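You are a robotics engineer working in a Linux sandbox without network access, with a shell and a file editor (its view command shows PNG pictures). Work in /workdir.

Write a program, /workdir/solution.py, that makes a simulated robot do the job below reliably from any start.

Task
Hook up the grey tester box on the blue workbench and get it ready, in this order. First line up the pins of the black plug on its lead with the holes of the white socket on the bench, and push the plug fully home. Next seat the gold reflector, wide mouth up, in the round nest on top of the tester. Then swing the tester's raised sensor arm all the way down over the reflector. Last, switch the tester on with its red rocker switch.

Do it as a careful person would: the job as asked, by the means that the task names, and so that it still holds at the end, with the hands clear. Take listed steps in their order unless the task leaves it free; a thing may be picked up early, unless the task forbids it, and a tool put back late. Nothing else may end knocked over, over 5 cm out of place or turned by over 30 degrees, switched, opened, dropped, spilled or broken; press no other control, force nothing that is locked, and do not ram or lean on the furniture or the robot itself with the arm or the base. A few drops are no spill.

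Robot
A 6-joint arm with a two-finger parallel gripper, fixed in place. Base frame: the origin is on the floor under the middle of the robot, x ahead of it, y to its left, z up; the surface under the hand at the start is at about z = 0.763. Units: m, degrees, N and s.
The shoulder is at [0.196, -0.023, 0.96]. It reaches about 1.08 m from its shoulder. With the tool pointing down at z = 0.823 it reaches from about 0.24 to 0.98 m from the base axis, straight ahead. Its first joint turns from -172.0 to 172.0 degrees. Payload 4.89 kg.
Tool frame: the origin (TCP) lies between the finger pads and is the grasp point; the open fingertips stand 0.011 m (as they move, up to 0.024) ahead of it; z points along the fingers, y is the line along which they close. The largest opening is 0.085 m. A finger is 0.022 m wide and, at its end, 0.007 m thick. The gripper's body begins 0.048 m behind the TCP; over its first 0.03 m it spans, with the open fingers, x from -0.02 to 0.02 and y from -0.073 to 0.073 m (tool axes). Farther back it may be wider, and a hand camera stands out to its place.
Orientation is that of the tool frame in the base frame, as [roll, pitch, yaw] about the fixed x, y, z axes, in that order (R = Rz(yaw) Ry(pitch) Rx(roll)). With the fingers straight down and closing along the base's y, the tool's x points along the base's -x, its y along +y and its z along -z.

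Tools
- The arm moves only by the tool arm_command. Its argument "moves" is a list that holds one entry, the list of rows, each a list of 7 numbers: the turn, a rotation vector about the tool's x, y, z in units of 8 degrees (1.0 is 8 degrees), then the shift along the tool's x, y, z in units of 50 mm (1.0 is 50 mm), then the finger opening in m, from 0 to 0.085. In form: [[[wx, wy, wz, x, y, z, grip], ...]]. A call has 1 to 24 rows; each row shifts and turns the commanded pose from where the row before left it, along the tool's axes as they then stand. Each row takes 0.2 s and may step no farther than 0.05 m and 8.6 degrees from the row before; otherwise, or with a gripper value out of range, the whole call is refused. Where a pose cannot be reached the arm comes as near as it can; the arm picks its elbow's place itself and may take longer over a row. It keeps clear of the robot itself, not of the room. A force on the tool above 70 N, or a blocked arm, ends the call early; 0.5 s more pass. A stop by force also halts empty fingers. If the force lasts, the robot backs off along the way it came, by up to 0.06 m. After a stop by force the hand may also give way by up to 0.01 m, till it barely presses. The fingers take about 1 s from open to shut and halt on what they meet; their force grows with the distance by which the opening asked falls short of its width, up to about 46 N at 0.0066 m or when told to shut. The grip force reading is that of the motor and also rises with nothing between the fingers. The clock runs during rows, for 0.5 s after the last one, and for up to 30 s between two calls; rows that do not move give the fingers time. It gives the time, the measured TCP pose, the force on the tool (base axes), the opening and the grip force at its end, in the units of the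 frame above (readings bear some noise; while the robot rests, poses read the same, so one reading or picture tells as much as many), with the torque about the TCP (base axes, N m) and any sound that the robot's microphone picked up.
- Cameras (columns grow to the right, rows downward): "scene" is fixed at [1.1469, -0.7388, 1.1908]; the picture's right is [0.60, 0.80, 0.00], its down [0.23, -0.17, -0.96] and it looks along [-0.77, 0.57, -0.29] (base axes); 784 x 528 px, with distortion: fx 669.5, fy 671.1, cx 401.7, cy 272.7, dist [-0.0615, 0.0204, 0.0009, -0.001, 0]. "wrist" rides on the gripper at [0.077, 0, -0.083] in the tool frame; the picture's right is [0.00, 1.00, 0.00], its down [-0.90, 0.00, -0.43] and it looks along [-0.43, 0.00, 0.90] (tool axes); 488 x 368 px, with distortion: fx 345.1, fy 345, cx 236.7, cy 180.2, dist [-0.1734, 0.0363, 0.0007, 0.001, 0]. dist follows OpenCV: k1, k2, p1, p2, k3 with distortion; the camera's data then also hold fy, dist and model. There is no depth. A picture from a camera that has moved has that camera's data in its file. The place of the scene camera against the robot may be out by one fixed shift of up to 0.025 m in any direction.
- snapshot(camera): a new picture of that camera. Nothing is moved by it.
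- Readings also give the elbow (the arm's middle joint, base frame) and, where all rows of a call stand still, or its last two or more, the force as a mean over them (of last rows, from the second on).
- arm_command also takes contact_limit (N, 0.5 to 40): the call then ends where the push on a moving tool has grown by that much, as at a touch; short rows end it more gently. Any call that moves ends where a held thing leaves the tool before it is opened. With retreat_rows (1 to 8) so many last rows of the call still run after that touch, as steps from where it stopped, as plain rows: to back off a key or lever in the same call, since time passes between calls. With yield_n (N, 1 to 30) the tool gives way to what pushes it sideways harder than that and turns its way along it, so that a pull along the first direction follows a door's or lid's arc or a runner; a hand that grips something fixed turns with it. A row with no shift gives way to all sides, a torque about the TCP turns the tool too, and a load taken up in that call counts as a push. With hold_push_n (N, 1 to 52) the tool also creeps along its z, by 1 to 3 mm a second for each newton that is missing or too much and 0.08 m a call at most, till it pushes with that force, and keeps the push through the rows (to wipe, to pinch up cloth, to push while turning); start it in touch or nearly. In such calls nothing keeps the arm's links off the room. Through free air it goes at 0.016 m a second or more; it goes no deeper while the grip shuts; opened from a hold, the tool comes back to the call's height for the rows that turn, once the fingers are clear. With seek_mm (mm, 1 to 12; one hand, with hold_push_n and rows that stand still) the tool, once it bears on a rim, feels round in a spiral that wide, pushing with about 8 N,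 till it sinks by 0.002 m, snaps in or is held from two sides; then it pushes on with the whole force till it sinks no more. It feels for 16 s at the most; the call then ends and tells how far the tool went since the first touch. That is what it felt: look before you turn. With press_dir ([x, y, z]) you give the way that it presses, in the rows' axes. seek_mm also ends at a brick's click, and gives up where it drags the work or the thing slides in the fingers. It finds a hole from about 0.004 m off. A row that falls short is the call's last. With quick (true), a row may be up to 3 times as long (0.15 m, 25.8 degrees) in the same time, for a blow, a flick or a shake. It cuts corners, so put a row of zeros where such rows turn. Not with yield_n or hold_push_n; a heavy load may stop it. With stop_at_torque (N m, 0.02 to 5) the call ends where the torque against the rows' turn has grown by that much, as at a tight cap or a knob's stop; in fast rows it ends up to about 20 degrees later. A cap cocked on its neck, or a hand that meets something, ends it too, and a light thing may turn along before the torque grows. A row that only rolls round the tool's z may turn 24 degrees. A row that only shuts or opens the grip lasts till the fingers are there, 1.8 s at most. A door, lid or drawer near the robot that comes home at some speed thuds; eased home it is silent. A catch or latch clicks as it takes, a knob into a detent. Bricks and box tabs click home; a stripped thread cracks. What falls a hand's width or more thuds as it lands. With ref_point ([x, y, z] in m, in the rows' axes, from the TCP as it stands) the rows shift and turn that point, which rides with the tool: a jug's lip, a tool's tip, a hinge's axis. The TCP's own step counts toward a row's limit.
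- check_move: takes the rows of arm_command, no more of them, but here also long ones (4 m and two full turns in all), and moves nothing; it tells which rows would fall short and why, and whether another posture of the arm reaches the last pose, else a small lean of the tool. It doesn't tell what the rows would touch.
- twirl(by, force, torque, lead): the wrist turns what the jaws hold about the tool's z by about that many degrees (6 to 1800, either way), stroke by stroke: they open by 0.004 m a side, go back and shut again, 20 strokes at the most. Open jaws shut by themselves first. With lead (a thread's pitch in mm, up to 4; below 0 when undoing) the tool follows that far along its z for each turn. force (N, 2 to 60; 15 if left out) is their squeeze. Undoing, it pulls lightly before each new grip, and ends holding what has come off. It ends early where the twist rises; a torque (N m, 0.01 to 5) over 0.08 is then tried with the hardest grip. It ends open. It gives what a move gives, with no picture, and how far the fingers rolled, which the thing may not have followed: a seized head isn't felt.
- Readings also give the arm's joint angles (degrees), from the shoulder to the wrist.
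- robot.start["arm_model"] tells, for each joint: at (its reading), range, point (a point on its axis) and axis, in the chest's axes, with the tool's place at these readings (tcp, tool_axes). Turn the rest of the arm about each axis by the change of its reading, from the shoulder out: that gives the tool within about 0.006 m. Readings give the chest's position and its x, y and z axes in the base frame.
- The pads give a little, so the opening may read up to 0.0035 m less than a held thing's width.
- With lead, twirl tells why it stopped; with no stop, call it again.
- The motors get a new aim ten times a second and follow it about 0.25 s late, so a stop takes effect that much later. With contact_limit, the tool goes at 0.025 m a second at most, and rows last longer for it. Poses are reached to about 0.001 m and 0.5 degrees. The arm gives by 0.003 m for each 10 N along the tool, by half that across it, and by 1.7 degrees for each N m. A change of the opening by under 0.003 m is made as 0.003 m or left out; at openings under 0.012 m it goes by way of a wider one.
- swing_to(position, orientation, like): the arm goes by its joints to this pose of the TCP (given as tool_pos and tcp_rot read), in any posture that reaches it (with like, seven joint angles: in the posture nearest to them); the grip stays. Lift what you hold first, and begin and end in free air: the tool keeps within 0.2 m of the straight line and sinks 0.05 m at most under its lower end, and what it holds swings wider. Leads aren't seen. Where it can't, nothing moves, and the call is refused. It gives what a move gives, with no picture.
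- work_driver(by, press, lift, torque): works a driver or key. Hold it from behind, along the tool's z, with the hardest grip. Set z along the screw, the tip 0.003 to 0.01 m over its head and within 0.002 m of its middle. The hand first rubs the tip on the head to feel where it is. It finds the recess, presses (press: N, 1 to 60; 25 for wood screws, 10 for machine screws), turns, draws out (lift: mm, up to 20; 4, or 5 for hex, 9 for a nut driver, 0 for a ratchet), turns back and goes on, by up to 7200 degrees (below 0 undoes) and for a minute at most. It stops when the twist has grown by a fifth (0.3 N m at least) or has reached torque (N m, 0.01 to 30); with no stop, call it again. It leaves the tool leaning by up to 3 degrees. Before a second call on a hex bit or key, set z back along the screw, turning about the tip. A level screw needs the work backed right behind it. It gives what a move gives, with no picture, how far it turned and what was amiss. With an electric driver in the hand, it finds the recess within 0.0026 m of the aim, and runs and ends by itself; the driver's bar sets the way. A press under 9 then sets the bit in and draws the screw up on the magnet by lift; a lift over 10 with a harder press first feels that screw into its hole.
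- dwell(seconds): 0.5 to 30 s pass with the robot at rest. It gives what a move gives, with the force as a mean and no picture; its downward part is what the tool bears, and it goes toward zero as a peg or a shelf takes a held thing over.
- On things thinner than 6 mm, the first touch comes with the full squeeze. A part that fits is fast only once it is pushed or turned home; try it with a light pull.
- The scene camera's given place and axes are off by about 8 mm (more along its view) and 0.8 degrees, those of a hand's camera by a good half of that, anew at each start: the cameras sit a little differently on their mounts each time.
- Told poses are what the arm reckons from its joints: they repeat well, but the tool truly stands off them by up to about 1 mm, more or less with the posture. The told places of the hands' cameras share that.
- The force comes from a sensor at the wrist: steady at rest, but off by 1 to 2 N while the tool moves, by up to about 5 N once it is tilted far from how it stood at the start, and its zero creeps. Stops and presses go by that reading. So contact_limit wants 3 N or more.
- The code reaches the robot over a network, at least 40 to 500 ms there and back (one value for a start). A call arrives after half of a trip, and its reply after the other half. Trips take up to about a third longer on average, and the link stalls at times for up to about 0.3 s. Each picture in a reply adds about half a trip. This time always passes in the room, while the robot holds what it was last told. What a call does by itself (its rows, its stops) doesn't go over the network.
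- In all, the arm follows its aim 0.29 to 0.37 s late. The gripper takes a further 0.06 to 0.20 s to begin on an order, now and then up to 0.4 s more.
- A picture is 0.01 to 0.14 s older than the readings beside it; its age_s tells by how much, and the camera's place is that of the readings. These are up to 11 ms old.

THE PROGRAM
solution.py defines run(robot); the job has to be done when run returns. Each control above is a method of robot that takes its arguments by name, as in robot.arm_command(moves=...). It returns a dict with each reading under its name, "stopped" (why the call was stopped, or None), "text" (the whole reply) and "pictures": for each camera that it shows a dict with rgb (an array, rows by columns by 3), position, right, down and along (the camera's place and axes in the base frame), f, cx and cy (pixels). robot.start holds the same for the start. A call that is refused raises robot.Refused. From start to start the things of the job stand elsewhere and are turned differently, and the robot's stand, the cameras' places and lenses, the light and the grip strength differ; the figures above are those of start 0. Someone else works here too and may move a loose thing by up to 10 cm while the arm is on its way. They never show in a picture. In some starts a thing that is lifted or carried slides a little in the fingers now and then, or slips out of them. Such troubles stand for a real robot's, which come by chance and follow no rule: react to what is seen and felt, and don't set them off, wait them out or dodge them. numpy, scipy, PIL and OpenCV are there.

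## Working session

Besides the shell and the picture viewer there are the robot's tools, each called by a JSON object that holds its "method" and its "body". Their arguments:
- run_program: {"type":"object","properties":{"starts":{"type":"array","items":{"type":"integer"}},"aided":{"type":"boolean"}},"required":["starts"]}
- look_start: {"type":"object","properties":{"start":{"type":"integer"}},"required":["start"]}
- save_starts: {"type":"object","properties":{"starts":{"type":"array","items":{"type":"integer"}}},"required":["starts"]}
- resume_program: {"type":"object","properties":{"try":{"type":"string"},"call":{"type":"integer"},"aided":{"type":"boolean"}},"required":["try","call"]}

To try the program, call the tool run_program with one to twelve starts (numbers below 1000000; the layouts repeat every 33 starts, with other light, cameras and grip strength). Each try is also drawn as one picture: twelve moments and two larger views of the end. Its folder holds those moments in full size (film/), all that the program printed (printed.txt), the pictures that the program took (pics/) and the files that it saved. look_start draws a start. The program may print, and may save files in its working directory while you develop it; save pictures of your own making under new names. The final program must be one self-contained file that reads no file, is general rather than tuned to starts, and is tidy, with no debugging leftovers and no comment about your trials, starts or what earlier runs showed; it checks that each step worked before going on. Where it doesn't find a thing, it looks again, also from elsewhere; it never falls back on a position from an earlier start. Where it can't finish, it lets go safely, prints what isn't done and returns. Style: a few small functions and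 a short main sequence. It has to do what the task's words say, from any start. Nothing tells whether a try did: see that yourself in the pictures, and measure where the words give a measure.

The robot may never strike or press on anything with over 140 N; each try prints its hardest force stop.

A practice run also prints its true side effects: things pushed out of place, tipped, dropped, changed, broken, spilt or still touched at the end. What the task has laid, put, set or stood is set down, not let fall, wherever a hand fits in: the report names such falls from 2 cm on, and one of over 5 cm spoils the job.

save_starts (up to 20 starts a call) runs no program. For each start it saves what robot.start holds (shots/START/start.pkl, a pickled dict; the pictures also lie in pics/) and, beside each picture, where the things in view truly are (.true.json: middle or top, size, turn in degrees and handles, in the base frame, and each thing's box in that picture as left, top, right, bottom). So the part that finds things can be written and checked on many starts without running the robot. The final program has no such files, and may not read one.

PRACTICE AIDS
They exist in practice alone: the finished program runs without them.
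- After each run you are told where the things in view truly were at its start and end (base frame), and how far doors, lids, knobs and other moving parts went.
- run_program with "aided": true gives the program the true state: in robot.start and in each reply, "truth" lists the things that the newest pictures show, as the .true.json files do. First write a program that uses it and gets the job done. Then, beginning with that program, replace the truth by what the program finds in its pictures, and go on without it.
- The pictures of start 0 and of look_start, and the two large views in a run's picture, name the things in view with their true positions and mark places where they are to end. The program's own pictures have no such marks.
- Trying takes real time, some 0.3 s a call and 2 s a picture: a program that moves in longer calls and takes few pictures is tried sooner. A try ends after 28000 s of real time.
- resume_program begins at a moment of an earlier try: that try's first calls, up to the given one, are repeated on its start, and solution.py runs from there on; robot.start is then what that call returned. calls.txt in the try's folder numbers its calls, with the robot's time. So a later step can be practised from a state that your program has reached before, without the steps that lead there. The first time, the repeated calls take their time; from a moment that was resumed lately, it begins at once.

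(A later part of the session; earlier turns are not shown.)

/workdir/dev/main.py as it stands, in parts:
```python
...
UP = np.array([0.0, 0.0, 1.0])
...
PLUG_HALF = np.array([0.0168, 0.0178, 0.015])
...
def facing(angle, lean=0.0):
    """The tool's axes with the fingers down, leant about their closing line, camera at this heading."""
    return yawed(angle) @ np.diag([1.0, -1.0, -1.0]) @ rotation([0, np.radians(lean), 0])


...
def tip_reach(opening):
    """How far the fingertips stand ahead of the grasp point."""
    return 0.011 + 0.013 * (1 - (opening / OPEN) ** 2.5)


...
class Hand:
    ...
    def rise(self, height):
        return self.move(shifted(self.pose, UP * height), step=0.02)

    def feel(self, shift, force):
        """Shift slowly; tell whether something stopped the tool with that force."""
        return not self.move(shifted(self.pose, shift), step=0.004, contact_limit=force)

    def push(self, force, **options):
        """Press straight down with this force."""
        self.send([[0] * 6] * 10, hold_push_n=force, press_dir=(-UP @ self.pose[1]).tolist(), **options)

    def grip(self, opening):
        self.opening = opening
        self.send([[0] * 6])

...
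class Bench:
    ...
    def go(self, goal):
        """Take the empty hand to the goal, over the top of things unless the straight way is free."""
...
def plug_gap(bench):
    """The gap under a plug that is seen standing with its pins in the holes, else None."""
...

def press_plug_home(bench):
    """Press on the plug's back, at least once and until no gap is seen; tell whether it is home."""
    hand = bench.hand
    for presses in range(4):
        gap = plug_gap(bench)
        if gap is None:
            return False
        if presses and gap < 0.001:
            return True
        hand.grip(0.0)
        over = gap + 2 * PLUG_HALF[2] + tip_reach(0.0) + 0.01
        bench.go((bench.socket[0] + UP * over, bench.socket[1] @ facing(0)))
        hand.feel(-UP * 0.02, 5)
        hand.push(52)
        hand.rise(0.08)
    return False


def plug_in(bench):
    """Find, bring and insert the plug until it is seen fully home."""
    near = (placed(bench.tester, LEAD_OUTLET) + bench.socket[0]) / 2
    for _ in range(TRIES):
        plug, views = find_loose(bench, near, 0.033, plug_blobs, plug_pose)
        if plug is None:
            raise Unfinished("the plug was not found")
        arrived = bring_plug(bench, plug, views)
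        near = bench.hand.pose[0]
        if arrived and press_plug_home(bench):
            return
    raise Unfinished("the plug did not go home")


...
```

{"method": "run_program", "body": {"starts": [83,101,103,137,112,115]}}

```text
start 83: the program ran to its end; ended at 269 s after 120 calls; force stops 0; side effects: none; picture: runs/026_start83/film.png
truly, at the start (base frame, m): tester plug middle [0.747, -0.173, 0.776], turned 68.0 degrees; socket middle [0.866, -0.066, 0.782], turned 49.0 degrees; gold reflector middle [0.535, -0.18, 0.775], turned 42.0 degrees; tester nest top [0.619, -0.441, 0.796], turned 49.0 degrees; sensor arm middle [0.573, -0.309, 0.904], turned to 120.0 degrees (shut 0.0, open 120.0); power switch middle [0.713, -0.424, 0.802], turned to -12.0 degrees (shut -12.0, open 12.0); reflector middle [0.371, -0.605, 0.779], turned -139.0 degrees; reflector middle [0.313, -0.676, 0.779], turned -115.0 degrees; frosted lens middle [0.452, -0.499, 0.757], turned 49.0 degrees; reflector middle [0.435, -0.666, 0.779], turned -176.0 degrees; black lens tray middle [0.483, -0.529, 0.76], turned 46.0 degrees; grey work tray middle [0.35, -0.704, 0.766], turned 51.0 degrees; reflector middle [0.259, -0.743, 0.779], turned 112.0 degrees; reflector middle [0.384, -0.729, 0.779], turned 78.0 degrees; frosted lens middle [0.516, -0.56, 0.757], turned 49.0 degrees
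truly, at the end (base frame, m): tester plug middle [0.866, -0.066, 0.799], turned 49.0 degrees; socket middle [0.866, -0.066, 0.782], turned 49.0 degrees; gold reflector middle [0.618, -0.443, 0.82], turned -53.0 degrees; tester nest top [0.619, -0.441, 0.796], turned 49.0 degrees; sensor arm middle [0.621, -0.42, 0.904], turned to -0.0 degrees (shut 0.0, open 120.0); power switch middle [0.714, -0.425, 0.802], turned to 12.0 degrees (shut -12.0, open 12.0); test button middle [0.741, -0.392, 0.801], slid to -0.0 (shut 0.0, open 0.003); ink pad middle [0.818, -0.495, 0.759], turned 49.0 degrees; tester lead middle [0.747, -0.175, 0.773]; count button middle [0.925, -0.367, 0.791], slid to -0.0 (shut 0.0, open 0.003); frosted lens middle [0.516, -0.56, 0.757], turned 49.0 degrees; black lens tray middle [0.483, -0.529, 0.76], turned 46.0 degrees; rubber stamp middle [0.936, -0.465, 0.79], turned 49.0 degrees; frosted lens middle [0.452, -0.499, 0.757], turned 49.0 degrees; bagged clear lens middle [0.631, -0.73, 0.766], turned 134.0 degrees; lens bag middle [0.614, -0.73, 0.762]
truly, parts that move: sensor arm turns from 0 (shut) to 120 (open) degrees: 120 at the start, -0 to 120 on the way, -0 at the end; power switch turns from -12 (shut) to 12 (open) degrees: -12 at the start, -12 to 12 on the way, 12 at the end; test button slides from 0 (shut) to 3 (open) mm: -0 at the start, -0 to -0 on the way, -0 at the end; count button slides from 0 (shut) to 3 (open) mm: -0 at the start, -0 to -0 on the way, -0 at the end; reset button slides from 0 (shut) to 3 (open) mm: -0 at the start, -0 to -0 on the way, -0 at the end; bench scale tare button slides from 0 (shut) to 2 (open) mm: -0 at the start, -0 to -0 on the way, -0 at the end

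start 101: the program ran to its end; ended at 289 s after 118 calls; force stops 0; side effects: none; picture: runs/026_start101/film.png
truly, at the start (base frame, m): tester plug middle [0.636, -0.318, 0.774], turned 174.0 degrees; socket middle [0.848, -0.247, 0.781], turned 41.0 degrees; gold reflector middle [0.462, -0.287, 0.774], turned 85.0 degrees; tester nest top [0.552, -0.585, 0.795], turned 41.0 degrees; sensor arm middle [0.525, -0.448, 0.903], turned to 120.0 degrees (shut 0.0, open 120.0); power switch middle [0.648, -0.58, 0.801], turned to -12.0 degrees (shut -12.0, open 12.0); tester lead middle [0.628, -0.37, 0.763]
truly, at the end (base frame, m): tester plug middle [0.848, -0.247, 0.798], turned 41.0 degrees; socket middle [0.848, -0.247, 0.781], turned 41.0 degrees; gold reflector middle [0.552, -0.587, 0.819], turned -150.0 degrees; tester nest top [0.552, -0.585, 0.795], turned 41.0 degrees; sensor arm middle [0.558, -0.564, 0.903], turned to -0.0 degrees (shut 0.0, open 120.0); power switch middle [0.649, -0.581, 0.801], turned to 12.0 degrees (shut -12.0, open 12.0); test button middle [0.68, -0.553, 0.799], slid to -0.0 (shut 0.0, open 0.003); ink pad middle [0.742, -0.665, 0.758], turned 41.0 degrees; tester lead middle [0.717, -0.341, 0.772]; count button middle [0.866, -0.553, 0.789], slid to -0.0 (shut 0.0, open 0.003); reset button middle [0.893, -0.53, 0.789], slid to -0.0 (shut 0.0, open 0.003); rubber stamp middle [0.863, -0.652, 0.789], turned 41.0 degrees; black lens tray middle [0.406, -0.653, 0.759], turned 38.0 degrees; bench scale middle [0.999, -0.421, 0.759], turned 37.0 degrees
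truly, parts that move: sensor arm turns from 0 (shut) to 120 (open) degrees: 120 at the start, -0 to 120 on the way, -0 at the end; power switch turns from -12 (shut) to 12 (open) degrees: -12 at the start, -12 to 12 on the way, 12 at the end; test button slides from 0 (shut) to 3 (open) mm: -0 at the start, -0 to -0 on the way, -0 at the end; count button slides from 0 (shut) to 3 (open) mm: -0 at the start, -0 to -0 on the way, -0 at the end; reset button slides from 0 (shut) to 3 (open) mm: -0 at the start, -0 to -0 on the way, -0 at the end; bench scale tare button slides from 0 (shut) to 2 (open) mm: -0 at the start, -0 to -0 on the way, -0 at the end

start 103: the program ran to its end; ended at 242 s after 126 calls; force stops 0; side effects: none; picture: runs/026_start103/film.png
truly, at the start (base frame, m): tester plug middle [0.815, -0.321, 0.781], turned -115.0 degrees; socket middle [0.862, -0.082, 0.789], turned 51.0 degrees; gold reflector middle [0.458, -0.131, 0.781], turned 38.0 degrees; tester nest top [0.627, -0.464, 0.803], turned 51.0 degrees; sensor arm middle [0.577, -0.334, 0.91], turned to 120.0 degrees (shut 0.0, open 120.0); power switch middle [0.72, -0.444, 0.808], turned to -12.0 degrees (shut -12.0, open 12.0); frosted lens middle [0.462, -0.527, 0.763], turned 51.0 degrees
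truly, at the end (base frame, m): tester plug middle [0.862, -0.082, 0.805], turned 51.0 degrees; socket middle [0.862, -0.082, 0.789], turned 51.0 degrees; gold reflector middle [0.626, -0.464, 0.826], turned -97.0 degrees; tester nest top [0.627, -0.464, 0.803], turned 51.0 degrees; sensor arm middle [0.628, -0.443, 0.91], turned to -0.0 degrees (shut 0.0, open 120.0); power switch middle [0.721, -0.444, 0.808], turned to 12.0 degrees (shut -12.0, open 12.0); test button middle [0.747, -0.412, 0.807], slid to -0.0 (shut 0.0, open 0.003); ink pad middle [0.827, -0.512, 0.766], turned 51.0 degrees; tester lead middle [0.742, -0.192, 0.78]; count button middle [0.93, -0.38, 0.797], slid to -0.0 (shut 0.0, open 0.003); reset button middle [0.953, -0.353, 0.797], slid to -0.0 (shut 0.0, open 0.003); rubber stamp middle [0.944, -0.478, 0.796], turned 51.0 degrees; black lens tray middle [0.494, -0.556, 0.766], turned 48.0 degrees; bench scale middle [1.04, -0.227, 0.766], turned 47.0 degrees
truly, parts that move: sensor arm turns from 0 (shut) to 120 (open) degrees: 120 at the start, -0 to 120 on the way, -0 at the end; power switch turns from -12 (shut) to 12 (open) degrees: -12 at the start, -12 to 12 on the way, 12 at the end; test button slides from 0 (shut) to 3 (open) mm: -0 at the start, -0 to -0 on the way, -0 at the end; count button slides from 0 (shut) to 3 (open) mm: -0 at the start, -0 to -0 on the way, -0 at the end; reset button slides from 0 (shut) to 3 (open) mm: -0 at the start, -0 to -0 on the way, -0 at the end; bench scale tare button slides from 0 (shut) to 2 (open) mm: -0 at the start, -0 to -0 on the way, -0 at the end

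start 137: the program ran to its end; ended at 261 s after 124 calls; force stops 0; side effects: none; picture: runs/026_start137/film.png
truly, at the start (base frame, m): tester plug middle [0.713, -0.179, 0.775], turned 58.0 degrees; socket middle [0.812, -0.193, 0.782], turned 44.0 degrees; gold reflector middle [0.333, -0.296, 0.774], turned 144.0 degrees; tester nest top [0.531, -0.543, 0.796], turned 44.0 degrees; sensor arm middle [0.497, -0.408, 0.903], turned to 120.0 degrees (shut 0.0, open 120.0); power switch middle [0.626, -0.535, 0.801], turned to -12.0 degrees (shut -12.0, open 12.0); reflector middle [0.269, -0.684, 0.778], turned -145.0 degrees; frosted lens middle [0.359, -0.585, 0.756], turned 44.0 degrees; black lens tray middle [0.387, -0.617, 0.759], turned 41.0 degrees; reflector middle [0.204, -0.749, 0.778], turned -121.0 degrees; frosted lens middle [0.417, -0.651, 0.756], turned 44.0 degrees; reflector middle [0.327, -0.75, 0.778], turned 179.0 degrees; grey work tray middle [0.238, -0.78, 0.765], turned 46.0 degrees; reflector middle [0.27, -0.808, 0.778], turned 73.0 degrees; reflector middle [0.144, -0.81, 0.778], turned 106.0 degrees
truly, at the end (base frame, m): tester plug middle [0.812, -0.193, 0.798], turned 44.0 degrees; socket middle [0.812, -0.193, 0.782], turned 44.0 degrees; gold reflector middle [0.532, -0.544, 0.819], turned 17.0 degrees; tester nest top [0.531, -0.543, 0.796], turned 44.0 degrees; sensor arm middle [0.535, -0.522, 0.903], turned to -0.0 degrees (shut 0.0, open 120.0); power switch middle [0.627, -0.536, 0.801], turned to 12.0 degrees (shut -12.0, open 12.0); test button middle [0.657, -0.506, 0.8], slid to -0.0 (shut 0.0, open 0.003); ink pad middle [0.724, -0.615, 0.759], turned 44.0 degrees; tester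 lead middle [0.681, -0.289, 0.775]; count button middle [0.842, -0.498, 0.79], slid to -0.0 (shut 0.0, open 0.003); frosted lens middle [0.417, -0.651, 0.756], turned 44.0 degrees; reset button middle [0.869, -0.473, 0.79], slid to -0.0 (shut 0.0, open 0.003); rubber stamp middle [0.844, -0.597, 0.789], turned 44.0 degrees; black lens tray middle [0.387, -0.617, 0.759], turned 41.0 degrees; frosted lens middle [0.359, -0.585, 0.756], turned 44.0 degrees; bagged clear lens middle [0.516, -0.832, 0.765], turned 129.0 degrees
truly, parts that move: sensor arm turns from 0 (shut) to 120 (open) degrees: 120 at the start, -0 to 120 on the way, -0 at the end; power switch turns from -12 (shut) to 12 (open) degrees: -12 at the start, -12 to 12 on the way, 12 at the end; test button slides from 0 (shut) to 3 (open) mm: -0 at the start, -0 to -0 on the way, -0 at the end; reset button slides from 0 (shut) to 3 (open) mm: -0 at the start, -0 to -0 on the way, -0 at the end; count button slides from 0 (shut) to 3 (open) mm: -0 at the start, -0 to -0 on the way, -0 at the end; bench scale tare button slides from 0 (shut) to 2 (open) mm: -0 at the start, -0 to -0 on the way, -0 at the end

start 112: the program ran to its end; ended at 240 s after 122 calls; force stops 0; side effects: none; picture: runs/026_start112/film.png
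truly, at the start (base frame, m): tester plug middle [0.765, -0.247, 0.786], turned -21.0 degrees; socket middle [0.87, -0.071, 0.793], turned 51.0 degrees; gold reflector middle [0.3, -0.26, 0.785], turned 117.0 degrees; tester nest top [0.636, -0.454, 0.807], turned 51.0 degrees; sensor arm middle [0.585, -0.324, 0.915], turned to 120.0 degrees (shut 0.0, open 120.0); power switch middle [0.729, -0.433, 0.812], turned to -12.0 degrees (shut -12.0, open 12.0); tester lead middle [0.68, -0.226, 0.774]
truly, at the end (base frame, m): tester plug middle [0.87, -0.071, 0.81], turned 51.0 degrees; socket middle [0.87, -0.071, 0.793], turned 51.0 degrees; gold reflector middle [0.635, -0.454, 0.83], turned -109.0 degrees; tester nest top [0.636, -0.454, 0.807], turned 51.0 degrees; sensor arm middle [0.637, -0.432, 0.915], turned to -0.0 degrees (shut 0.0, open 120.0); power switch middle [0.73, -0.434, 0.812], turned to 12.0 degrees (shut -12.0, open 12.0); test button middle [0.756, -0.401, 0.811], slid to -0.0 (shut 0.0, open 0.003); ink pad middle [0.836, -0.501, 0.77], turned 51.0 degrees; tester lead middle [0.751, -0.18, 0.788]; count button middle [0.939, -0.37, 0.801], slid to -0.0 (shut 0.0, open 0.003); frosted lens middle [0.536, -0.576, 0.767], turned 51.0 degrees; reset button middle [0.962, -0.342, 0.801], slid to -0.0 (shut 0.0, open 0.003); black lens tray middle [0.503, -0.546, 0.771], turned 48.0 degrees; rubber stamp middle [0.953, -0.468, 0.801], turned 51.0 degrees; frosted lens middle [0.471, -0.517, 0.767], turned 51.0 degrees; bagged clear lens middle [0.657, -0.742, 0.776], turned 136.0 degrees
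truly, parts that move: sensor arm turns from 0 (shut) to 120 (open) degrees: 120 at the start, -0 to 120 on the way, -0 at the end; power switch turns from -12 (shut) to 12 (open) degrees: -12 at the start, -12 to 12 on the way, 12 at the end; test button slides from 0 (shut) to 3 (open) mm: -0 at the start, -0 to -0 on the way, -0 at the end; count button slides from 0 (shut) to 3 (open) mm: -0 at the start, -0 to -0 on the way, -0 at the end; reset button slides from 0 (shut) to 3 (open) mm: -0 at the start, -0 to -0 on the way, -0 at the end; bench scale tare button slides from 0 (shut) to 2 (open) mm: -0 at the start, -0 to -0 on the way, -0 at the end

start 115: the program ran to its end; ended at 222 s after 113 calls; force stops 0; side effects: none; picture: runs/026_start115/film.png
truly, at the start (base frame, m): tester plug middle [0.717, -0.121, 0.791], turned -82.0 degrees; socket middle [0.868, -0.015, 0.797], turned 51.0 degrees; gold reflector middle [0.419, -0.12, 0.79], turned 130.0 degrees; tester nest top [0.634, -0.398, 0.811], turned 51.0 degrees; sensor arm middle [0.583, -0.268, 0.919], turned to 120.0 degrees (shut 0.0, open 120.0); power switch middle [0.727, -0.377, 0.817], turned to -12.0 degrees (shut -12.0, open 12.0); tester lead middle [0.664, -0.145, 0.78]; test button middle [0.754, -0.345, 0.816], slid to -0.0 (shut 0.0, open 0.003)
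truly, at the end (base frame, m): tester plug middle [0.868, -0.015, 0.814], turned 51.0 degrees; socket middle [0.868, -0.015, 0.797], turned 51.0 degrees; gold reflector middle [0.634, -0.399, 0.835], turned -4.0 degrees; tester nest top [0.634, -0.398, 0.811], turned 51.0 degrees; sensor arm middle [0.636, -0.377, 0.919], turned to -0.0 degrees (shut 0.0, open 120.0); power switch middle [0.729, -0.378, 0.817], turned to 12.0 degrees (shut -12.0, open 12.0); test button middle [0.754, -0.345, 0.816], slid to -0.0 (shut 0.0, open 0.003); ink pad middle [0.835, -0.445, 0.774], turned 51.0 degrees; tester lead middle [0.745, -0.125, 0.796]; count button middle [0.937, -0.313, 0.806], slid to -0.0 (shut 0.0, open 0.003); reset button middle [0.96, -0.285, 0.806], slid to -0.0 (shut 0.0, open 0.003); frosted lens middle [0.535, -0.52, 0.772], turned 51.0 degrees; rubber stamp middle [0.952, -0.411, 0.805], turned 51.0 degrees; black lens tray middle [0.502, -0.49, 0.775], turned 48.0 degrees; frosted lens middle [0.47, -0.462, 0.772], turned 51.0 degrees; reflector middle [0.393, -0.571, 0.794], turned -137.0 degrees
truly, parts that move: sensor arm turns from 0 (shut) to 120 (open) degrees: 120 at the start, -0 to 120 on the way, -0 at the end; power switch turns from -12 (shut) to 12 (open) degrees: -12 at the start, -12 to 12 on the way, 12 at the end; test button slides from 0 (shut) to 3 (open) mm: -0 at the start, -0 to -0 on the way, -0 at the end; count button slides from 0 (shut) to 3 (open) mm: -0 at the start, -0 to -0 on the way, -0 at the end; reset button slides from 0 (shut) to 3 (open) mm: -0 at the start, -0 to -0 on the way, -0 at the end; bench scale tare button slides from 0 (shut) to 2 (open) mm: -0 at the start, -0 to -0 on the way, -0 at the end
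```

```bash
cd /workdir/dev; for s in 83 101 103 137 112 115; do echo "== $s"; grep -v "find_socket\|measure_\|_pose" ../runs/026_start$s/dbg.txt | cut -c1-110 | tr '\n' '|' | sed 's/  */ /g'; echo; done; awk 'length>120' main.py | wc -l; awk '{ if (length>m) m=length } END {print m}' main.py
```

```text
== 83
 20 sensor_arm_angle 120.0000| 37 best_fit [ 0.7468 -0.1735 0.784 ] yaw 68.3 tilt 0.6 0.8967| 43 pick True width 0.0360| 45 best_fit [ 0.8649 -0.0662 0.8506] yaw 49.6 tilt 1.0 0.9230| 55 best_fit [ 0.8655 -0.0668 0.8081] yaw 49.4 tilt 1.0 0.8651| 55 plug_gap 0.0000| 65 best_fit [ 0.866 -0.0666 0.8079] yaw 49.4 tilt 0.6 0.9349| 65 plug_gap -0.0002| 65 press_plug_home True| 74 best_fit [ 0.5347 -0.1802 0.7968] yaw -41.2 tilt 1.4 0.9125| 81 pick True width 0.0745| 97 reflector_seated True|112 sensor_arm_angle 0.0000|120 display_lit True|
== 101
 18 sensor_arm_angle 120.0000| 35 best_fit [ 0.6355 -0.3164 0.7857] yaw -5.8 tilt 15.3 0.6853| 41 pick True width 0.0360| 43 best_fit [ 0.8467 -0.2497 0.8489] yaw 41.8 tilt 1.6 0.9223| 53 best_fit [ 0.8474 -0.2477 0.8081] yaw 41.5 tilt 0.8 0.8342| 53 plug_gap -0.0004| 63 best_fit [ 0.848 -0.2477 0.8077] yaw 41.5 tilt 0.4 0.8801| 63 plug_gap -0.0008| 63 press_plug_home True| 72 best_fit [ 0.4615 -0.2871 0.7987] yaw 20.7 tilt 1.6 0.9014| 79 pick True width 0.0744| 95 reflector_seated True|110 sensor_arm_angle 0.0000|118 display_lit True|
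== 103
 22 sensor_arm_angle 120.0000| 39 best_fit [ 0.8192 -0.3219 0.791 ] yaw 64.8 tilt 19.1 0.9198| 47 pick True width 0.0359| 50 best_fit [ 0.8632 -0.0816 0.8601] yaw 50.7 tilt 1.6 0.9223| 60 best_fit [ 0.863 -0.0811 0.8157] yaw 50.9 tilt 1.0 0.8908| 60 plug_gap -0.0002| 70 best_fit [ 0.8628 -0.0815 0.8153] yaw 50.9 tilt 0.4 0.9141| 70 plug_gap -0.0006| 70 press_plug_home True| 79 best_fit [ 0.4591 -0.1314 0.8049] yaw 1.9 tilt 0.8 0.9386| 86 pick True width 0.0736|102 reflector_seated True|117 sensor_arm_angle 0.0000|126 display_lit True|
== 137
 24 sensor_arm_angle 120.0000| 41 best_fit [ 0.7136 -0.1793 0.7848] yaw 57.8 tilt 2.3 0.8341| 47 pick True width 0.0368| 49 best_fit [ 0.8118 -0.194 0.8471] yaw 44.0 tilt 3.9 0.9461| 59 best_fit [ 0.8115 -0.1931 0.8076] yaw 44.2 tilt 0.2 0.9108| 59 plug_gap 0.0002| 69 best_fit [ 0.8116 -0.1933 0.8071] yaw 44.2 tilt 0.5 0.9123| 69 plug_gap -0.0002| 69 press_plug_home True| 78 best_fit [ 0.3325 -0.2953 0.7975] yaw -1.2 tilt 1.3 0.9286| 85 pick True width 0.0744|101 reflector_seated True|116 sensor_arm_angle 0.0000|124 display_lit True|
== 112
 22 sensor_arm_angle 120.0000| 39 best_fit [ 0.7637 -0.2477 0.7954] yaw -21.2 tilt 2.8 0.8959| 45 pick True width 0.0359| 47 best_fit [ 0.8691 -0.0716 0.861 ] yaw 49.7 tilt 1.2 0.9181| 57 best_fit [ 0.87 -0.0713 0.8185] yaw 51.3 tilt 0.5 0.8362| 57 plug_gap -0.0000| 67 best_fit [ 0.8696 -0.0716 0.8181] yaw 51.0 tilt 0.2 0.8656| 67 plug_gap -0.0005| 67 press_plug_home True| 76 best_fit [ 0.2997 -0.26 0.8089] yaw 24.1 tilt 0.5 0.8877| 83 pick True width 0.0739| 99 reflector_seated True|114 sensor_arm_angle 0.0000|122 display_lit True|
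== 115
 12 sensor_arm_angle 120.0000| 29 best_fit [ 0.7174 -0.1207 0.8004] yaw 98.3 tilt 3.0 0.9350| 35 pick True width 0.0360| 37 best_fit [ 0.8684 -0.0138 0.8652] yaw 50.3 tilt 0.4 0.9267| 47 best_fit [ 0.8679 -0.0143 0.8235] yaw 51.0 tilt 0.5 0.8916| 47 plug_gap 0.0002| 57 best_fit [ 0.8679 -0.0146 0.8234] yaw 51.2 tilt 0.3 0.8929| 57 plug_gap 0.0001| 57 press_plug_home True| 66 best_fit [ 0.4198 -0.1201 0.8132] yaw -31.8 tilt 0.7 0.9312| 73 pick True width 0.0741| 89 reflector_seated True|104 sensor_arm_angle 0.0000|113 display_lit True|
0
113
```

```bash
cd /workdir/dev; python - <<'EOF'
s=open('main.py').read()
a=s.index('def press_plug_home'); b=s.index('def plug_in(')
s=s[:a]+'''def press_plug_home(bench):
    """Press on the back of a plug that stands in the holes; tell whether it is then seen home."""
    hand, gap = bench.hand, plug_gap(bench)
    for allowed in (0.001, 0.001, 0.0015):
        if gap is None:
            return False
        hand.grip(0.0)
        over = gap + 2 * PLUG_HALF[2] + tip_reach(0.0) + 0.01
        bench.go((bench.socket[0] + UP * over, bench.socket[1] @ facing(0)))
        hand.feel(-UP * 0.02, 5)
        hand.push(52)
        hand.rise(0.08)
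        gap = plug_gap(bench)
        if gap is not None and gap < allowed:
            return True
    return False


'''+s[b:]
open('main.py','w').write(s)
EOF
python -c "import main"; cp main.py ../solution.py; md5sum main.py ../solution.py
```

```text
5fea67a67cd8db7f601f0fdd36f40db1  main.py
5fea67a67cd8db7f601f0fdd36f40db1  ../solution.py
```

{"method": "run_program", "body": {"starts": [20,21,22,23,24,25,26,27,28,29]}}

```text
start 20: the program ran to its end; ended at 230 s after 122 calls; force stops 0; side effects: none; picture: runs/027_start20/film.png
truly, at the start (base frame, m): tester plug middle [0.769, -0.098, 0.793], turned 20.0 degrees; socket middle [0.849, -0.061, 0.799], turned 49.0 degrees; gold reflector middle [0.374, -0.202, 0.792], turned 148.0 degrees; tester nest top [0.603, -0.437, 0.813], turned 49.0 degrees; sensor arm middle [0.557, -0.305, 0.921], turned to 120.0 degrees (shut 0.0, open 120.0); power switch middle [0.697, -0.419, 0.819], turned to -12.0 degrees (shut -12.0, open 12.0); test button middle [0.725, -0.388, 0.817], slid to -0.0 (shut 0.0, open 0.003); tester lead middle [0.662, -0.182, 0.781]; frosted lens middle [0.437, -0.495, 0.773], turned 49.0 degrees; black lens tray middle [0.468, -0.524, 0.777], turned 46.0 degrees; frosted lens middle [0.501, -0.555, 0.773], turned 49.0 degrees
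truly, at the end (base frame, m): tester plug middle [0.849, -0.061, 0.816], turned 49.0 degrees; socket middle [0.849, -0.061, 0.799], turned 49.0 degrees; gold reflector middle [0.604, -0.437, 0.837], turned 107.0 degrees; tester nest top [0.603, -0.437, 0.813], turned 49.0 degrees; sensor arm middle [0.606, -0.415, 0.921], turned to -0.0 degrees (shut 0.0, open 120.0); power switch middle [0.698, -0.42, 0.819], turned to 12.0 degrees (shut -12.0, open 12.0); test button middle [0.725, -0.388, 0.817], slid to -0.0 (shut 0.0, open 0.003); ink pad middle [0.802, -0.49, 0.776], turned 49.0 degrees; tester lead middle [0.726, -0.169, 0.794]; count button middle [0.909, -0.362, 0.807], slid to -0.0 (shut 0.0, open 0.003); reset button middle [0.933, -0.334, 0.807], slid to -0.0 (shut 0.0, open 0.003); rubber stamp middle [0.92, -0.46, 0.807], turned 49.0 degrees; black lens tray middle [0.468, -0.524, 0.777], turned 46.0 degrees; bench scale middle [1.023, -0.212, 0.777], turned 45.0 degrees
truly, parts that move: sensor arm turns from 0 (shut) to 120 (open) degrees: 120 at the start, -0 to 120 on the way, -0 at the end; power switch turns from -12 (shut) to 12 (open) degrees: -12 at the start, -12 to 12 on the way, 12 at the end; test button slides from 0 (shut) to 3 (open) mm: -0 at the start, -0 to -0 on the way, -0 at the end; count button slides from 0 (shut) to 3 (open) mm: -0 at the start, -0 to -0 on the way, -0 at the end; reset button slides from 0 (shut) to 3 (open) mm: -0 at the start, -0 to -0 on the way, -0 at the end; bench scale tare button slides from 0 (shut) to 2 (open) mm: -0 at the start, -0 to -0 on the way, -0 at the end

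start 21: the program ran to its end; ended at 224 s after 113 calls; force stops 0; side effects: none; picture: runs/027_start21/film.png
truly, at the start (base frame, m): tester plug middle [0.578, -0.308, 0.784], turned -9.0 degrees; socket middle [0.809, -0.124, 0.79], turned 47.0 degrees; gold reflector middle [0.27, -0.434, 0.783], turned 124.0 degrees; tester nest top [0.548, -0.49, 0.804], turned 47.0 degrees; sensor arm middle [0.507, -0.356, 0.912], turned to 120.0 degrees (shut 0.0, open 120.0); power switch middle [0.643, -0.476, 0.81], turned to -12.0 degrees (shut -12.0, open 12.0); tester lead middle [0.559, -0.282, 0.771]
truly, at the end (base frame, m): tester plug middle [0.809, -0.124, 0.807], turned 47.0 degrees; socket middle [0.809, -0.124, 0.79], turned 47.0 degrees; gold reflector middle [0.548, -0.489, 0.828], turned 20.0 degrees; tester nest top [0.548, -0.49, 0.804], turned 47.0 degrees; sensor arm middle [0.551, -0.468, 0.912], turned to -0.0 degrees (shut 0.0, open 120.0); power switch middle [0.644, -0.477, 0.81], turned to 12.0 degrees (shut -12.0, open 12.0); test button middle [0.672, -0.446, 0.809], slid to -0.0 (shut 0.0, open 0.003); ink pad middle [0.745, -0.551, 0.767], turned 47.0 degrees; count button middle [0.857, -0.427, 0.799], slid to -0.0 (shut 0.0, open 0.003); tester lead middle [0.689, -0.221, 0.784]; frosted lens middle [0.441, -0.604, 0.765], turned 47.0 degrees; rubber stamp middle [0.864, -0.526, 0.798], turned 47.0 degrees; black lens tray middle [0.409, -0.572, 0.768], turned 44.0 degrees; frosted lens middle [0.379, -0.541, 0.765], turned 47.0 degrees; lens bag middle [0.533, -0.778, 0.77]; reflector middle [0.356, -0.708, 0.787], turned -178.0 degrees
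truly, parts that move: sensor arm turns from 0 (shut) to 120 (open) degrees: 120 at the start, -0 to 120 on the way, -0 at the end; power switch turns from -12 (shut) to 12 (open) degrees: -12 at the start, -12 to 12 on the way, 12 at the end; test button slides from 0 (shut) to 3 (open) mm: -0 at the start, -0 to -0 on the way, -0 at the end; count button slides from 0 (shut) to 3 (open) mm: -0 at the start, -0 to -0 on the way, -0 at the end; reset button slides from 0 (shut) to 3 (open) mm: -0 at the start, -0 to -0 on the way, -0 at the end; bench scale tare button slides from 0 (shut) to 2 (open) mm: -0 at the start, -0 to -0 on the way, -0 at the end

start 22: the program ran to its end; ended at 222 s after 115 calls; force stops 0; side effects: none; picture: runs/027_start22/film.png
truly, at the start (base frame, m): tester plug middle [0.75, -0.306, 0.776], turned -13.0 degrees; socket middle [0.802, -0.219, 0.783], turned 38.0 degrees; gold reflector middle [0.195, -0.319, 0.775], turned 27.0 degrees; tester nest top [0.49, -0.542, 0.797], turned 38.0 degrees; sensor arm middle [0.469, -0.404, 0.904], turned to 120.0 degrees (shut 0.0, open 120.0); power switch middle [0.586, -0.542, 0.802], turned to -12.0 degrees (shut -12.0, open 12.0)
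truly, at the end (base frame, m): tester plug middle [0.802, -0.219, 0.799], turned 38.0 degrees; socket middle [0.802, -0.219, 0.783], turned 38.0 degrees; gold reflector middle [0.489, -0.542, 0.82], turned -172.0 degrees; tester nest top [0.49, -0.542, 0.797], turned 38.0 degrees; sensor arm middle [0.496, -0.521, 0.904], turned to -0.0 degrees (shut 0.0, open 120.0); power switch middle [0.587, -0.543, 0.802], turned to 12.0 degrees (shut -12.0, open 12.0); test button middle [0.619, -0.517, 0.801], slid to -0.0 (shut 0.0, open 0.003); ink pad middle [0.675, -0.632, 0.76], turned 38.0 degrees; tester lead middle [0.662, -0.302, 0.776]; count button middle [0.805, -0.526, 0.791], slid to -0.0 (shut 0.0, open 0.003); reset button middle [0.833, -0.503, 0.791], slid to -0.0 (shut 0.0, open 0.003); rubber stamp middle [0.797, -0.625, 0.791], turned 38.0 degrees; black lens tray middle [0.341, -0.603, 0.761], turned 35.0 degrees; frosted lens middle [0.315, -0.568, 0.757], turned 38.0 degrees; bench scale middle [0.945, -0.4, 0.761], turned 34.0 degrees
truly, parts that move: sensor arm turns from 0 (shut) to 120 (open) degrees: 120 at the start, -0 to 120 on the way, -0 at the end; power switch turns from -12 (shut) to 12 (open) degrees: -12 at the start, -12 to 12 on the way, 12 at the end; test button slides from 0 (shut) to 3 (open) mm: -0 at the start, -0 to -0 on the way, -0 at the end; count button slides from 0 (shut) to 3 (open) mm: -0 at the start, -0 to -0 on the way, -0 at the end; reset button slides from 0 (shut) to 3 (open) mm: -0 at the start, -0 to -0 on the way, -0 at the end; bench scale tare button slides from 0 (shut) to 2 (open) mm: -0 at the start, -0 to -0 on the way, -0 at the end

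start 23: the program ran to its end; ended at 286 s after 115 calls; force stops 0; side effects: none; picture: runs/027_start23/film.png
truly, at the start (base frame, m): tester plug middle [0.744, -0.419, 0.784], turned -148.0 degrees; socket middle [0.813, -0.195, 0.791], turned 40.0 degrees; gold reflector middle [0.1, -0.382, 0.783], turned -132.0 degrees; tester nest top [0.51, -0.526, 0.805], turned 40.0 degrees; sensor arm middle [0.485, -0.389, 0.912], turned to 120.0 degrees (shut 0.0, open 120.0); power switch middle [0.606, -0.524, 0.81], turned to -12.0 degrees (shut -12.0, open 12.0); reflector middle [0.24, -0.649, 0.787], turned -148.0 degrees; frosted lens middle [0.336, -0.557, 0.765], turned 40.0 degrees; black lens tray middle [0.362, -0.591, 0.769], turned 37.0 degrees; reflector middle [0.293, -0.719, 0.787], turned 175.0 degrees; reflector middle [0.171, -0.71, 0.787], turned -124.0 degrees; frosted lens middle [0.39, -0.627, 0.765], turned 40.0 degrees; reflector middle [0.233, -0.774, 0.787], turned 69.0 degrees; grey work tray middle [0.203, -0.744, 0.775], turned 42.0 degrees; reflector middle [0.107, -0.768, 0.787], turned 103.0 degrees
truly, at the end (base frame, m): tester plug middle [0.813, -0.195, 0.807], turned 40.0 degrees; socket middle [0.813, -0.195, 0.791], turned 40.0 degrees; gold reflector middle [0.511, -0.528, 0.828], turned 157.0 degrees; tester nest top [0.51, -0.526, 0.805], turned 40.0 degrees; sensor arm middle [0.516, -0.505, 0.912], turned to -0.0 degrees (shut 0.0, open 120.0); power switch middle [0.607, -0.525, 0.81], turned to 12.0 degrees (shut -12.0, open 12.0); test button middle [0.638, -0.497, 0.809], slid to -0.0 (shut 0.0, open 0.003); ink pad middle [0.698, -0.611, 0.768], turned 40.0 degrees; tester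 lead middle [0.677, -0.282, 0.779]; count button middle [0.824, -0.501, 0.799], slid to -0.0 (shut 0.0, open 0.003); frosted lens middle [0.39, -0.627, 0.765], turned 40.0 degrees; reset button middle [0.852, -0.478, 0.799], slid to -0.0 (shut 0.0, open 0.003); rubber stamp middle [0.819, -0.6, 0.799], turned 40.0 degrees; black lens tray middle [0.362, -0.591, 0.769], turned 37.0 degrees; frosted lens middle [0.336, -0.557, 0.765], turned 40.0 degrees; reflector middle [0.293, -0.719, 0.787], turned 175.0 degrees
truly, parts that move: sensor arm turns from 0 (shut) to 120 (open) degrees: 120 at the start, -0 to 120 on the way, -0 at the end; power switch turns from -12 (shut) to 12 (open) degrees: -12 at the start, -12 to 12 on the way, 12 at the end; test button slides from 0 (shut) to 3 (open) mm: -0 at the start, -0 to -0 on the way, -0 at the end; count button slides from 0 (shut) to 3 (open) mm: -0 at the start, -0 to -0 on the way, -0 at the end; reset button slides from 0 (shut) to 3 (open) mm: -0 at the start, -0 to -0 on the way, -0 at the end; bench scale tare button slides from 0 (shut) to 2 (open) mm: -0 at the start, -0 to -0 on the way, -0 at the end

start 24: the program ran to its end; ended at 244 s after 115 calls; force stops 0; side effects: none; picture: runs/027_start24/film.png
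truly, at the start (base frame, m): tester plug middle [0.738, -0.365, 0.776], turned 141.0 degrees; socket middle [0.806, -0.234, 0.782], turned 39.0 degrees; gold reflector middle [0.47, -0.291, 0.775], turned 157.0 degrees; tester nest top [0.499, -0.561, 0.796], turned 39.0 degrees; sensor arm middle [0.476, -0.424, 0.904], turned to 120.0 degrees (shut 0.0, open 120.0); power switch middle [0.594, -0.56, 0.802], turned to -12.0 degrees (shut -12.0, open 12.0); tester lead middle [0.679, -0.382, 0.771]; test button middle [0.627, -0.534, 0.8], slid to -0.0 (shut 0.0, open 0.003)
truly, at the end (base frame, m): tester plug middle [0.806, -0.234, 0.799], turned 39.0 degrees; socket middle [0.806, -0.234, 0.782], turned 39.0 degrees; gold reflector middle [0.499, -0.561, 0.82], turned 53.0 degrees; tester nest top [0.499, -0.561, 0.796], turned 39.0 degrees; sensor arm middle [0.505, -0.541, 0.904], turned to -0.0 degrees (shut 0.0, open 120.0); power switch middle [0.595, -0.561, 0.802], turned to 12.0 degrees (shut -12.0, open 12.0); test button middle [0.627, -0.534, 0.8], slid to -0.0 (shut 0.0, open 0.003); ink pad middle [0.685, -0.648, 0.759], turned 39.0 degrees; tester lead middle [0.671, -0.326, 0.776]; count button middle [0.813, -0.54, 0.79], slid to -0.0 (shut 0.0, open 0.003); reset button middle [0.841, -0.518, 0.79], slid to -0.0 (shut 0.0, open 0.003); frosted lens middle [0.377, -0.661, 0.756], turned 39.0 degrees; rubber stamp middle [0.807, -0.639, 0.79], turned 39.0 degrees; black lens tray middle [0.35, -0.624, 0.76], turned 36.0 degrees; frosted lens middle [0.324, -0.59, 0.756], turned 39.0 degrees; bagged clear lens middle [0.461, -0.848, 0.766], turned 124.0 degrees
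truly, parts that move: sensor arm turns from 0 (shut) to 120 (open) degrees: 120 at the start, -0 to 120 on the way, -0 at the end; power switch turns from -12 (shut) to 12 (open) degrees: -12 at the start, -12 to 12 on the way, 12 at the end; test button slides from 0 (shut) to 3 (open) mm: -0 at the start, -0 to -0 on the way, -0 at the end; count button slides from 0 (shut) to 3 (open) mm: -0 at the start, -0 to -0 on the way, -0 at the end; reset button slides from 0 (shut) to 3 (open) mm: -0 at the start, -0 to -0 on the way, -0 at the end; bench scale tare button slides from 0 (shut) to 2 (open) mm: -0 at the start, -0 to -0 on the way, -0 at the end

start 25: the program ran to its end; ended at 233 s after 113 calls; force stops 0; side effects: none; picture: runs/027_start25/film.png
truly, at the start (base frame, m): tester plug middle [0.867, -0.25, 0.791], turned 91.0 degrees; socket middle [0.892, -0.097, 0.798], turned 46.0 degrees; gold reflector middle [0.313, -0.297, 0.79], turned -69.0 degrees; tester nest top [0.628, -0.461, 0.812], turned 46.0 degrees; sensor arm middle [0.588, -0.327, 0.92], turned to 120.0 degrees (shut 0.0, open 120.0); power switch middle [0.722, -0.448, 0.817], turned to -12.0 degrees (shut -12.0, open 12.0)
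truly, at the end (base frame, m): tester plug middle [0.892, -0.097, 0.814], turned 46.0 degrees; socket middle [0.892, -0.097, 0.798], turned 46.0 degrees; gold reflector middle [0.627, -0.46, 0.835], turned 153.0 degrees; tester nest top [0.628, -0.461, 0.812], turned 46.0 degrees; sensor arm middle [0.631, -0.439, 0.92], turned to -0.0 degrees (shut 0.0, open 120.0); power switch middle [0.723, -0.449, 0.817], turned to 12.0 degrees (shut -12.0, open 12.0); test button middle [0.752, -0.418, 0.816], slid to -0.0 (shut 0.0, open 0.003); ink pad middle [0.824, -0.524, 0.775], turned 46.0 degrees; tester lead middle [0.771, -0.204, 0.786]; count button middle [0.937, -0.401, 0.806], slid to -0.0 (shut 0.0, open 0.003); frosted lens middle [0.519, -0.574, 0.772], turned 46.0 degrees; reset button middle [0.962, -0.374, 0.806], slid to -0.0 (shut 0.0, open 0.003); rubber stamp middle [0.943, -0.499, 0.806], turned 46.0 degrees; black lens tray middle [0.488, -0.542, 0.776], turned 43.0 degrees; frosted lens middle [0.459, -0.511, 0.772], turned 46.0 degrees; reflector middle [0.373, -0.614, 0.794], turned -142.0 degrees
truly, parts that move: sensor arm turns from 0 (shut) to 120 (open) degrees: 120 at the start, -0 to 120 on the way, -0 at the end; power switch turns from -12 (shut) to 12 (open) degrees: -12 at the start, -12 to 12 on the way, 12 at the end; test button slides from 0 (shut) to 3 (open) mm: -0 at the start, -0 to -0 on the way, -0 at the end; count button slides from 0 (shut) to 3 (open) mm: -0 at the start, -0 to -0 on the way, -0 at the end; reset button slides from 0 (shut) to 3 (open) mm: -0 at the start, -0 to -0 on the way, -0 at the end; bench scale tare button slides from 0 (shut) to 2 (open) mm: -0 at the start, -0 to -0 on the way, -0 at the end

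start 26: the program ran to its end; ended at 230 s after 113 calls; force stops 0; side effects: none; picture: runs/027_start26/film.png
truly, at the start (base frame, m): tester plug middle [0.653, -0.187, 0.788], turned 74.0 degrees; socket middle [0.866, -0.094, 0.794], turned 45.0 degrees; gold reflector middle [0.23, -0.441, 0.787], turned 104.0 degrees; tester nest top [0.593, -0.45, 0.808], turned 45.0 degrees; sensor arm middle [0.557, -0.316, 0.916], turned to 120.0 degrees (shut 0.0, open 120.0); power switch middle [0.688, -0.439, 0.814], turned to -12.0 degrees (shut -12.0, open 12.0); frosted lens middle [0.423, -0.496, 0.769], turned 45.0 degrees; black lens tray middle [0.452, -0.528, 0.772], turned 42.0 degrees; tester lead middle [0.611, -0.27, 0.776]; reflector middle [0.335, -0.597, 0.791], turned -143.0 degrees; frosted lens middle [0.482, -0.561, 0.769], turned 45.0 degrees; reflector middle [0.394, -0.662, 0.791], turned -180.0 degrees; test button middle [0.719, -0.41, 0.813], slid to -0.0 (shut 0.0, open 0.003); reflector middle [0.272, -0.663, 0.791], turned -119.0 degrees
truly, at the end (base frame, m): tester plug middle [0.866, -0.094, 0.811], turned 45.0 degrees; socket middle [0.866, -0.094, 0.794], turned 45.0 degrees; gold reflector middle [0.594, -0.451, 0.832], turned -1.0 degrees; tester nest top [0.593, -0.45, 0.808], turned 45.0 degrees; sensor arm middle [0.597, -0.429, 0.916], turned to -0.0 degrees (shut 0.0, open 120.0); power switch middle [0.689, -0.44, 0.814], turned to 12.0 degrees (shut -12.0, open 12.0); test button middle [0.719, -0.41, 0.813], slid to -0.0 (shut 0.0, open 0.003); ink pad middle [0.788, -0.518, 0.771], turned 45.0 degrees; tester lead middle [0.74, -0.19, 0.788]; count button middle [0.904, -0.398,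 0.803], slid to -0.0 (shut 0.0, open 0.003); reset button middle [0.929, -0.373, 0.803], slid to -0.0 (shut 0.0, open 0.003); frosted lens middle [0.482, -0.561, 0.769], turned 45.0 degrees; rubber stamp middle [0.908, -0.497, 0.802], turned 45.0 degrees; black lens tray middle [0.452, -0.528, 0.772], turned 42.0 degrees; frosted lens middle [0.423, -0.496, 0.769], turned 45.0 degrees; lens bag middle [0.568, -0.738, 0.774]
truly, parts that move: sensor arm turns from 0 (shut) to 120 (open) degrees: 120 at the start, -0 to 120 on the way, -0 at the end; power switch turns from -12 (shut) to 12 (open) degrees: -12 at the start, -12 to 12 on the way, 12 at the end; test button slides from 0 (shut) to 3 (open) mm: -0 at the start, -0 to -0 on the way, -0 at the end; count button slides from 0 (shut) to 3 (open) mm: -0 at the start, -0 to -0 on the way, -0 at the end; reset button slides from 0 (shut) to 3 (open) mm: -0 at the start, -0 to -0 on the way, -0 at the end; bench scale tare button slides from 0 (shut) to 2 (open) mm: -0 at the start, -0 to -0 on the way, -0 at the end

start 27: the program ran to its end; ended at 236 s after 130 calls; force stops 0; side effects: none; picture: runs/027_start27/film.png
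truly, at the start (base frame, m): tester plug middle [0.749, -0.17, 0.783], turned 149.0 degrees; socket middle [0.827, -0.145, 0.789], turned 45.0 degrees; gold reflector middle [0.453, -0.311, 0.782], turned -79.0 degrees; tester nest top [0.558, -0.505, 0.803], turned 45.0 degrees; sensor arm middle [0.52, -0.37, 0.911], turned to 120.0 degrees (shut 0.0, open 120.0); power switch middle [0.653, -0.493, 0.809], turned to -12.0 degrees (shut -12.0, open 12.0); reflector middle [0.301, -0.653, 0.786], turned -143.0 degrees; reflector middle [0.239, -0.721, 0.786], turned -119.0 degrees; reflector middle [0.18, -0.784, 0.786], turned 108.0 degrees; grey work tray middle [0.274, -0.751, 0.773], turned 47.0 degrees; reflector middle [0.361, -0.718, 0.786], turned -179.0 degrees; frosted lens middle [0.388, -0.552, 0.764], turned 45.0 degrees; reflector middle [0.306, -0.778, 0.786], turned 75.0 degrees
truly, at the end (base frame, m): tester plug middle [0.749, -0.17, 0.783], turned 149.0 degrees; socket middle [0.827, -0.145, 0.789], turned 45.0 degrees; gold reflector middle [0.453, -0.311, 0.782], turned -79.0 degrees; tester nest top [0.558, -0.505, 0.803], turned 45.0 degrees; sensor arm middle [0.52, -0.37, 0.911], turned to 120.0 degrees (shut 0.0, open 120.0); power switch middle [0.653, -0.493, 0.809], turned to -12.0 degrees (shut -12.0, open 12.0); tester lead middle [0.702, -0.257, 0.771]; job card middle [0.983, -0.116, 0.759], turned 133.0 degrees; bench scale middle [0.991, -0.307, 0.767], turned 41.0 degrees; reset button middle [0.893, -0.424, 0.798], slid to -0.0 (shut 0.0, open 0.003); test button middle [0.683, -0.463, 0.808], slid to -0.0 (shut 0.0, open 0.003); count button middle [0.868, -0.449, 0.798], slid to -0.0 (shut 0.0, open 0.003); bench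 scale tare button middle [1.09, -0.335, 0.777], slid to -0.0 (shut 0.0, open 0.002); rubber stamp middle [0.873, -0.548, 0.797], turned 45.0 degrees
truly, parts that move: sensor arm turns from 0 (shut) to 120 (open) degrees: 120 at the start, 120 to 120 on the way, 120 at the end; power switch turns from -12 (shut) to 12 (open) degrees: -12 at the start, -12 to -12 on the way, -12 at the end; test button slides from 0 (shut) to 3 (open) mm: -0 at the start, -0 to -0 on the way, -0 at the end; count button slides from 0 (shut) to 3 (open) mm: -0 at the start, -0 to -0 on the way, -0 at the end; reset button slides from 0 (shut) to 3 (open) mm: -0 at the start, -0 to -0 on the way, -0 at the end; bench scale tare button slides from 0 (shut) to 2 (open) mm: -0 at the start, -0 to -0 on the way, -0 at the end
Stopped: the plug did not go home. Not done: plug in, seat reflector, swing sensor arm, switch on

start 28: the program ran to its end; ended at 272 s after 122 calls; force stops 0; side effects: none; picture: runs/027_start28/film.png
truly, at the start (base frame, m): tester plug middle [0.657, -0.243, 0.789], turned 152.0 degrees; socket middle [0.861, -0.07, 0.796], turned 48.0 degrees; gold reflector middle [0.309, -0.455, 0.788], turned 135.0 degrees; tester nest top [0.611, -0.443, 0.81], turned 48.0 degrees; sensor arm middle [0.566, -0.311, 0.917], turned to 120.0 degrees (shut 0.0, open 120.0); power switch middle [0.705, -0.426, 0.815], turned to -12.0 degrees (shut -12.0, open 12.0); frosted lens middle [0.443, -0.499, 0.77], turned 48.0 degrees; reflector middle [0.361, -0.605, 0.792], turned -140.0 degrees; black lens tray middle [0.474, -0.529, 0.774], turned 45.0 degrees; frosted lens middle [0.506, -0.561, 0.77], turned 48.0 degrees; reflector middle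 [0.425, -0.666, 0.792], turned -176.0 degrees; reflector middle [0.303, -0.676, 0.792], turned -116.0 degrees; reflector middle [0.373, -0.729, 0.792], turned 78.0 degrees; grey work tray middle [0.34, -0.704, 0.78], turned 50.0 degrees; reflector middle [0.248, -0.742, 0.792], turned 111.0 degrees; test button middle [0.733, -0.395, 0.814], slid to -0.0 (shut 0.0, open 0.003)
truly, at the end (base frame, m): tester plug middle [0.861, -0.07, 0.812], turned 48.0 degrees; socket middle [0.861, -0.07, 0.796], turned 48.0 degrees; gold reflector middle [0.61, -0.443, 0.833], turned 30.0 degrees; tester nest top [0.611, -0.443, 0.81], turned 48.0 degrees; sensor arm middle [0.613, -0.421, 0.917], turned to -0.0 degrees (shut 0.0, open 120.0); power switch middle [0.706, -0.427, 0.815], turned to 12.0 degrees (shut -12.0, open 12.0); test button middle [0.733, -0.395, 0.814], slid to -0.0 (shut 0.0, open 0.003); tester lead middle [0.765, -0.199, 0.796]; ink pad middle [0.809, -0.498, 0.773], turned 48.0 degrees; count button middle [0.917, -0.371, 0.804], slid to -0.0 (shut 0.0, open 0.003); frosted lens middle [0.506, -0.561, 0.77], turned 48.0 degrees; rubber stamp middle [0.927, -0.47, 0.804], turned 48.0 degrees; black lens tray middle [0.474, -0.529, 0.774], turned 45.0 degrees; frosted lens middle [0.443, -0.499, 0.77], turned 48.0 degrees; bagged clear lens middle [0.62, -0.732, 0.779], turned 134.0 degrees; lens bag middle [0.603, -0.732, 0.775]
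truly, parts that move: sensor arm turns from 0 (shut) to 120 (open) degrees: 120 at the start, -0 to 120 on the way, -0 at the end; power switch turns from -12 (shut) to 12 (open) degrees: -12 at the start, -12 to 12 on the way, 12 at the end; test button slides from 0 (shut) to 3 (open) mm: -0 at the start, -0 to -0 on the way, -0 at the end; count button slides from 0 (shut) to 3 (open) mm: -0 at the start, -0 to -0 on the way, -0 at the end; reset button slides from 0 (shut) to 3 (open) mm: -0 at the start, -0 to -0 on the way, -0 at the end; bench scale tare button slides from 0 (shut) to 2 (open) mm: -0 at the start, -0 to -0 on the way, -0 at the end

start 29: the program ran to its end; ended at 317 s after 129 calls; force stops 0; side effects: none; picture: runs/027_start29/film.png
truly, at the start (base frame, m): tester plug middle [0.592, -0.315, 0.784], turned -88.0 degrees; socket middle [0.885, -0.129, 0.794], turned 47.0 degrees; gold reflector middle [0.417, -0.167, 0.786], turned 4.0 degrees; tester nest top [0.626, -0.496, 0.808], turned 47.0 degrees; sensor arm middle [0.584, -0.363, 0.915], turned to 120.0 degrees (shut 0.0, open 120.0); power switch middle [0.72, -0.482, 0.813], turned to -12.0 degrees (shut -12.0, open 12.0); tester lead middle [0.606, -0.303, 0.776]
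truly, at the end (base frame, m): tester plug middle [0.885, -0.13, 0.81], turned 47.0 degrees; socket middle [0.885, -0.129, 0.794], turned 47.0 degrees; gold reflector middle [0.627, -0.497, 0.831], turned 139.0 degrees; tester nest top [0.626, -0.496, 0.808], turned 47.0 degrees; sensor arm middle [0.629, -0.475, 0.915], turned to -0.0 degrees (shut 0.0, open 120.0); power switch middle [0.722, -0.483, 0.813], turned to 12.0 degrees (shut -12.0, open 12.0); test button middle [0.75, -0.451, 0.812], slid to -0.0 (shut 0.0, open 0.003); ink pad middle [0.823, -0.557, 0.771], turned 47.0 degrees; tester lead middle [0.793, -0.243, 0.793]; count button middle [0.934, -0.432, 0.802], slid to -0.0 (shut 0.0, open 0.003); reset button middle [0.959, -0.406, 0.802], slid to -0.0 (shut 0.0, open 0.003); rubber stamp middle [0.942, -0.531, 0.802], turned 47.0 degrees; black lens tray middle [0.488, -0.579, 0.772], turned 44.0 degrees; bench scale middle [1.053, -0.286, 0.772], turned 43.0 degrees
truly, parts that move: sensor arm turns from 0 (shut) to 120 (open) degrees: 120 at the start, -0 to 120 on the way, -0 at the end; power switch turns from -12 (shut) to 12 (open) degrees: -12 at the start, -12 to 12 on the way, 12 at the end; test button slides from 0 (shut) to 3 (open) mm: -0 at the start, -0 to -0 on the way, -0 at the end; count button slides from 0 (shut) to 3 (open) mm: -0 at the start, -0 to -0 on the way, -0 at the end; reset button slides from 0 (shut) to 3 (open) mm: -0 at the start, -0 to -0 on the way, -0 at the end; bench scale tare button slides from 0 (shut) to 2 (open) mm: -0 at the start, -0 to -0 on the way, -0 at the end
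```

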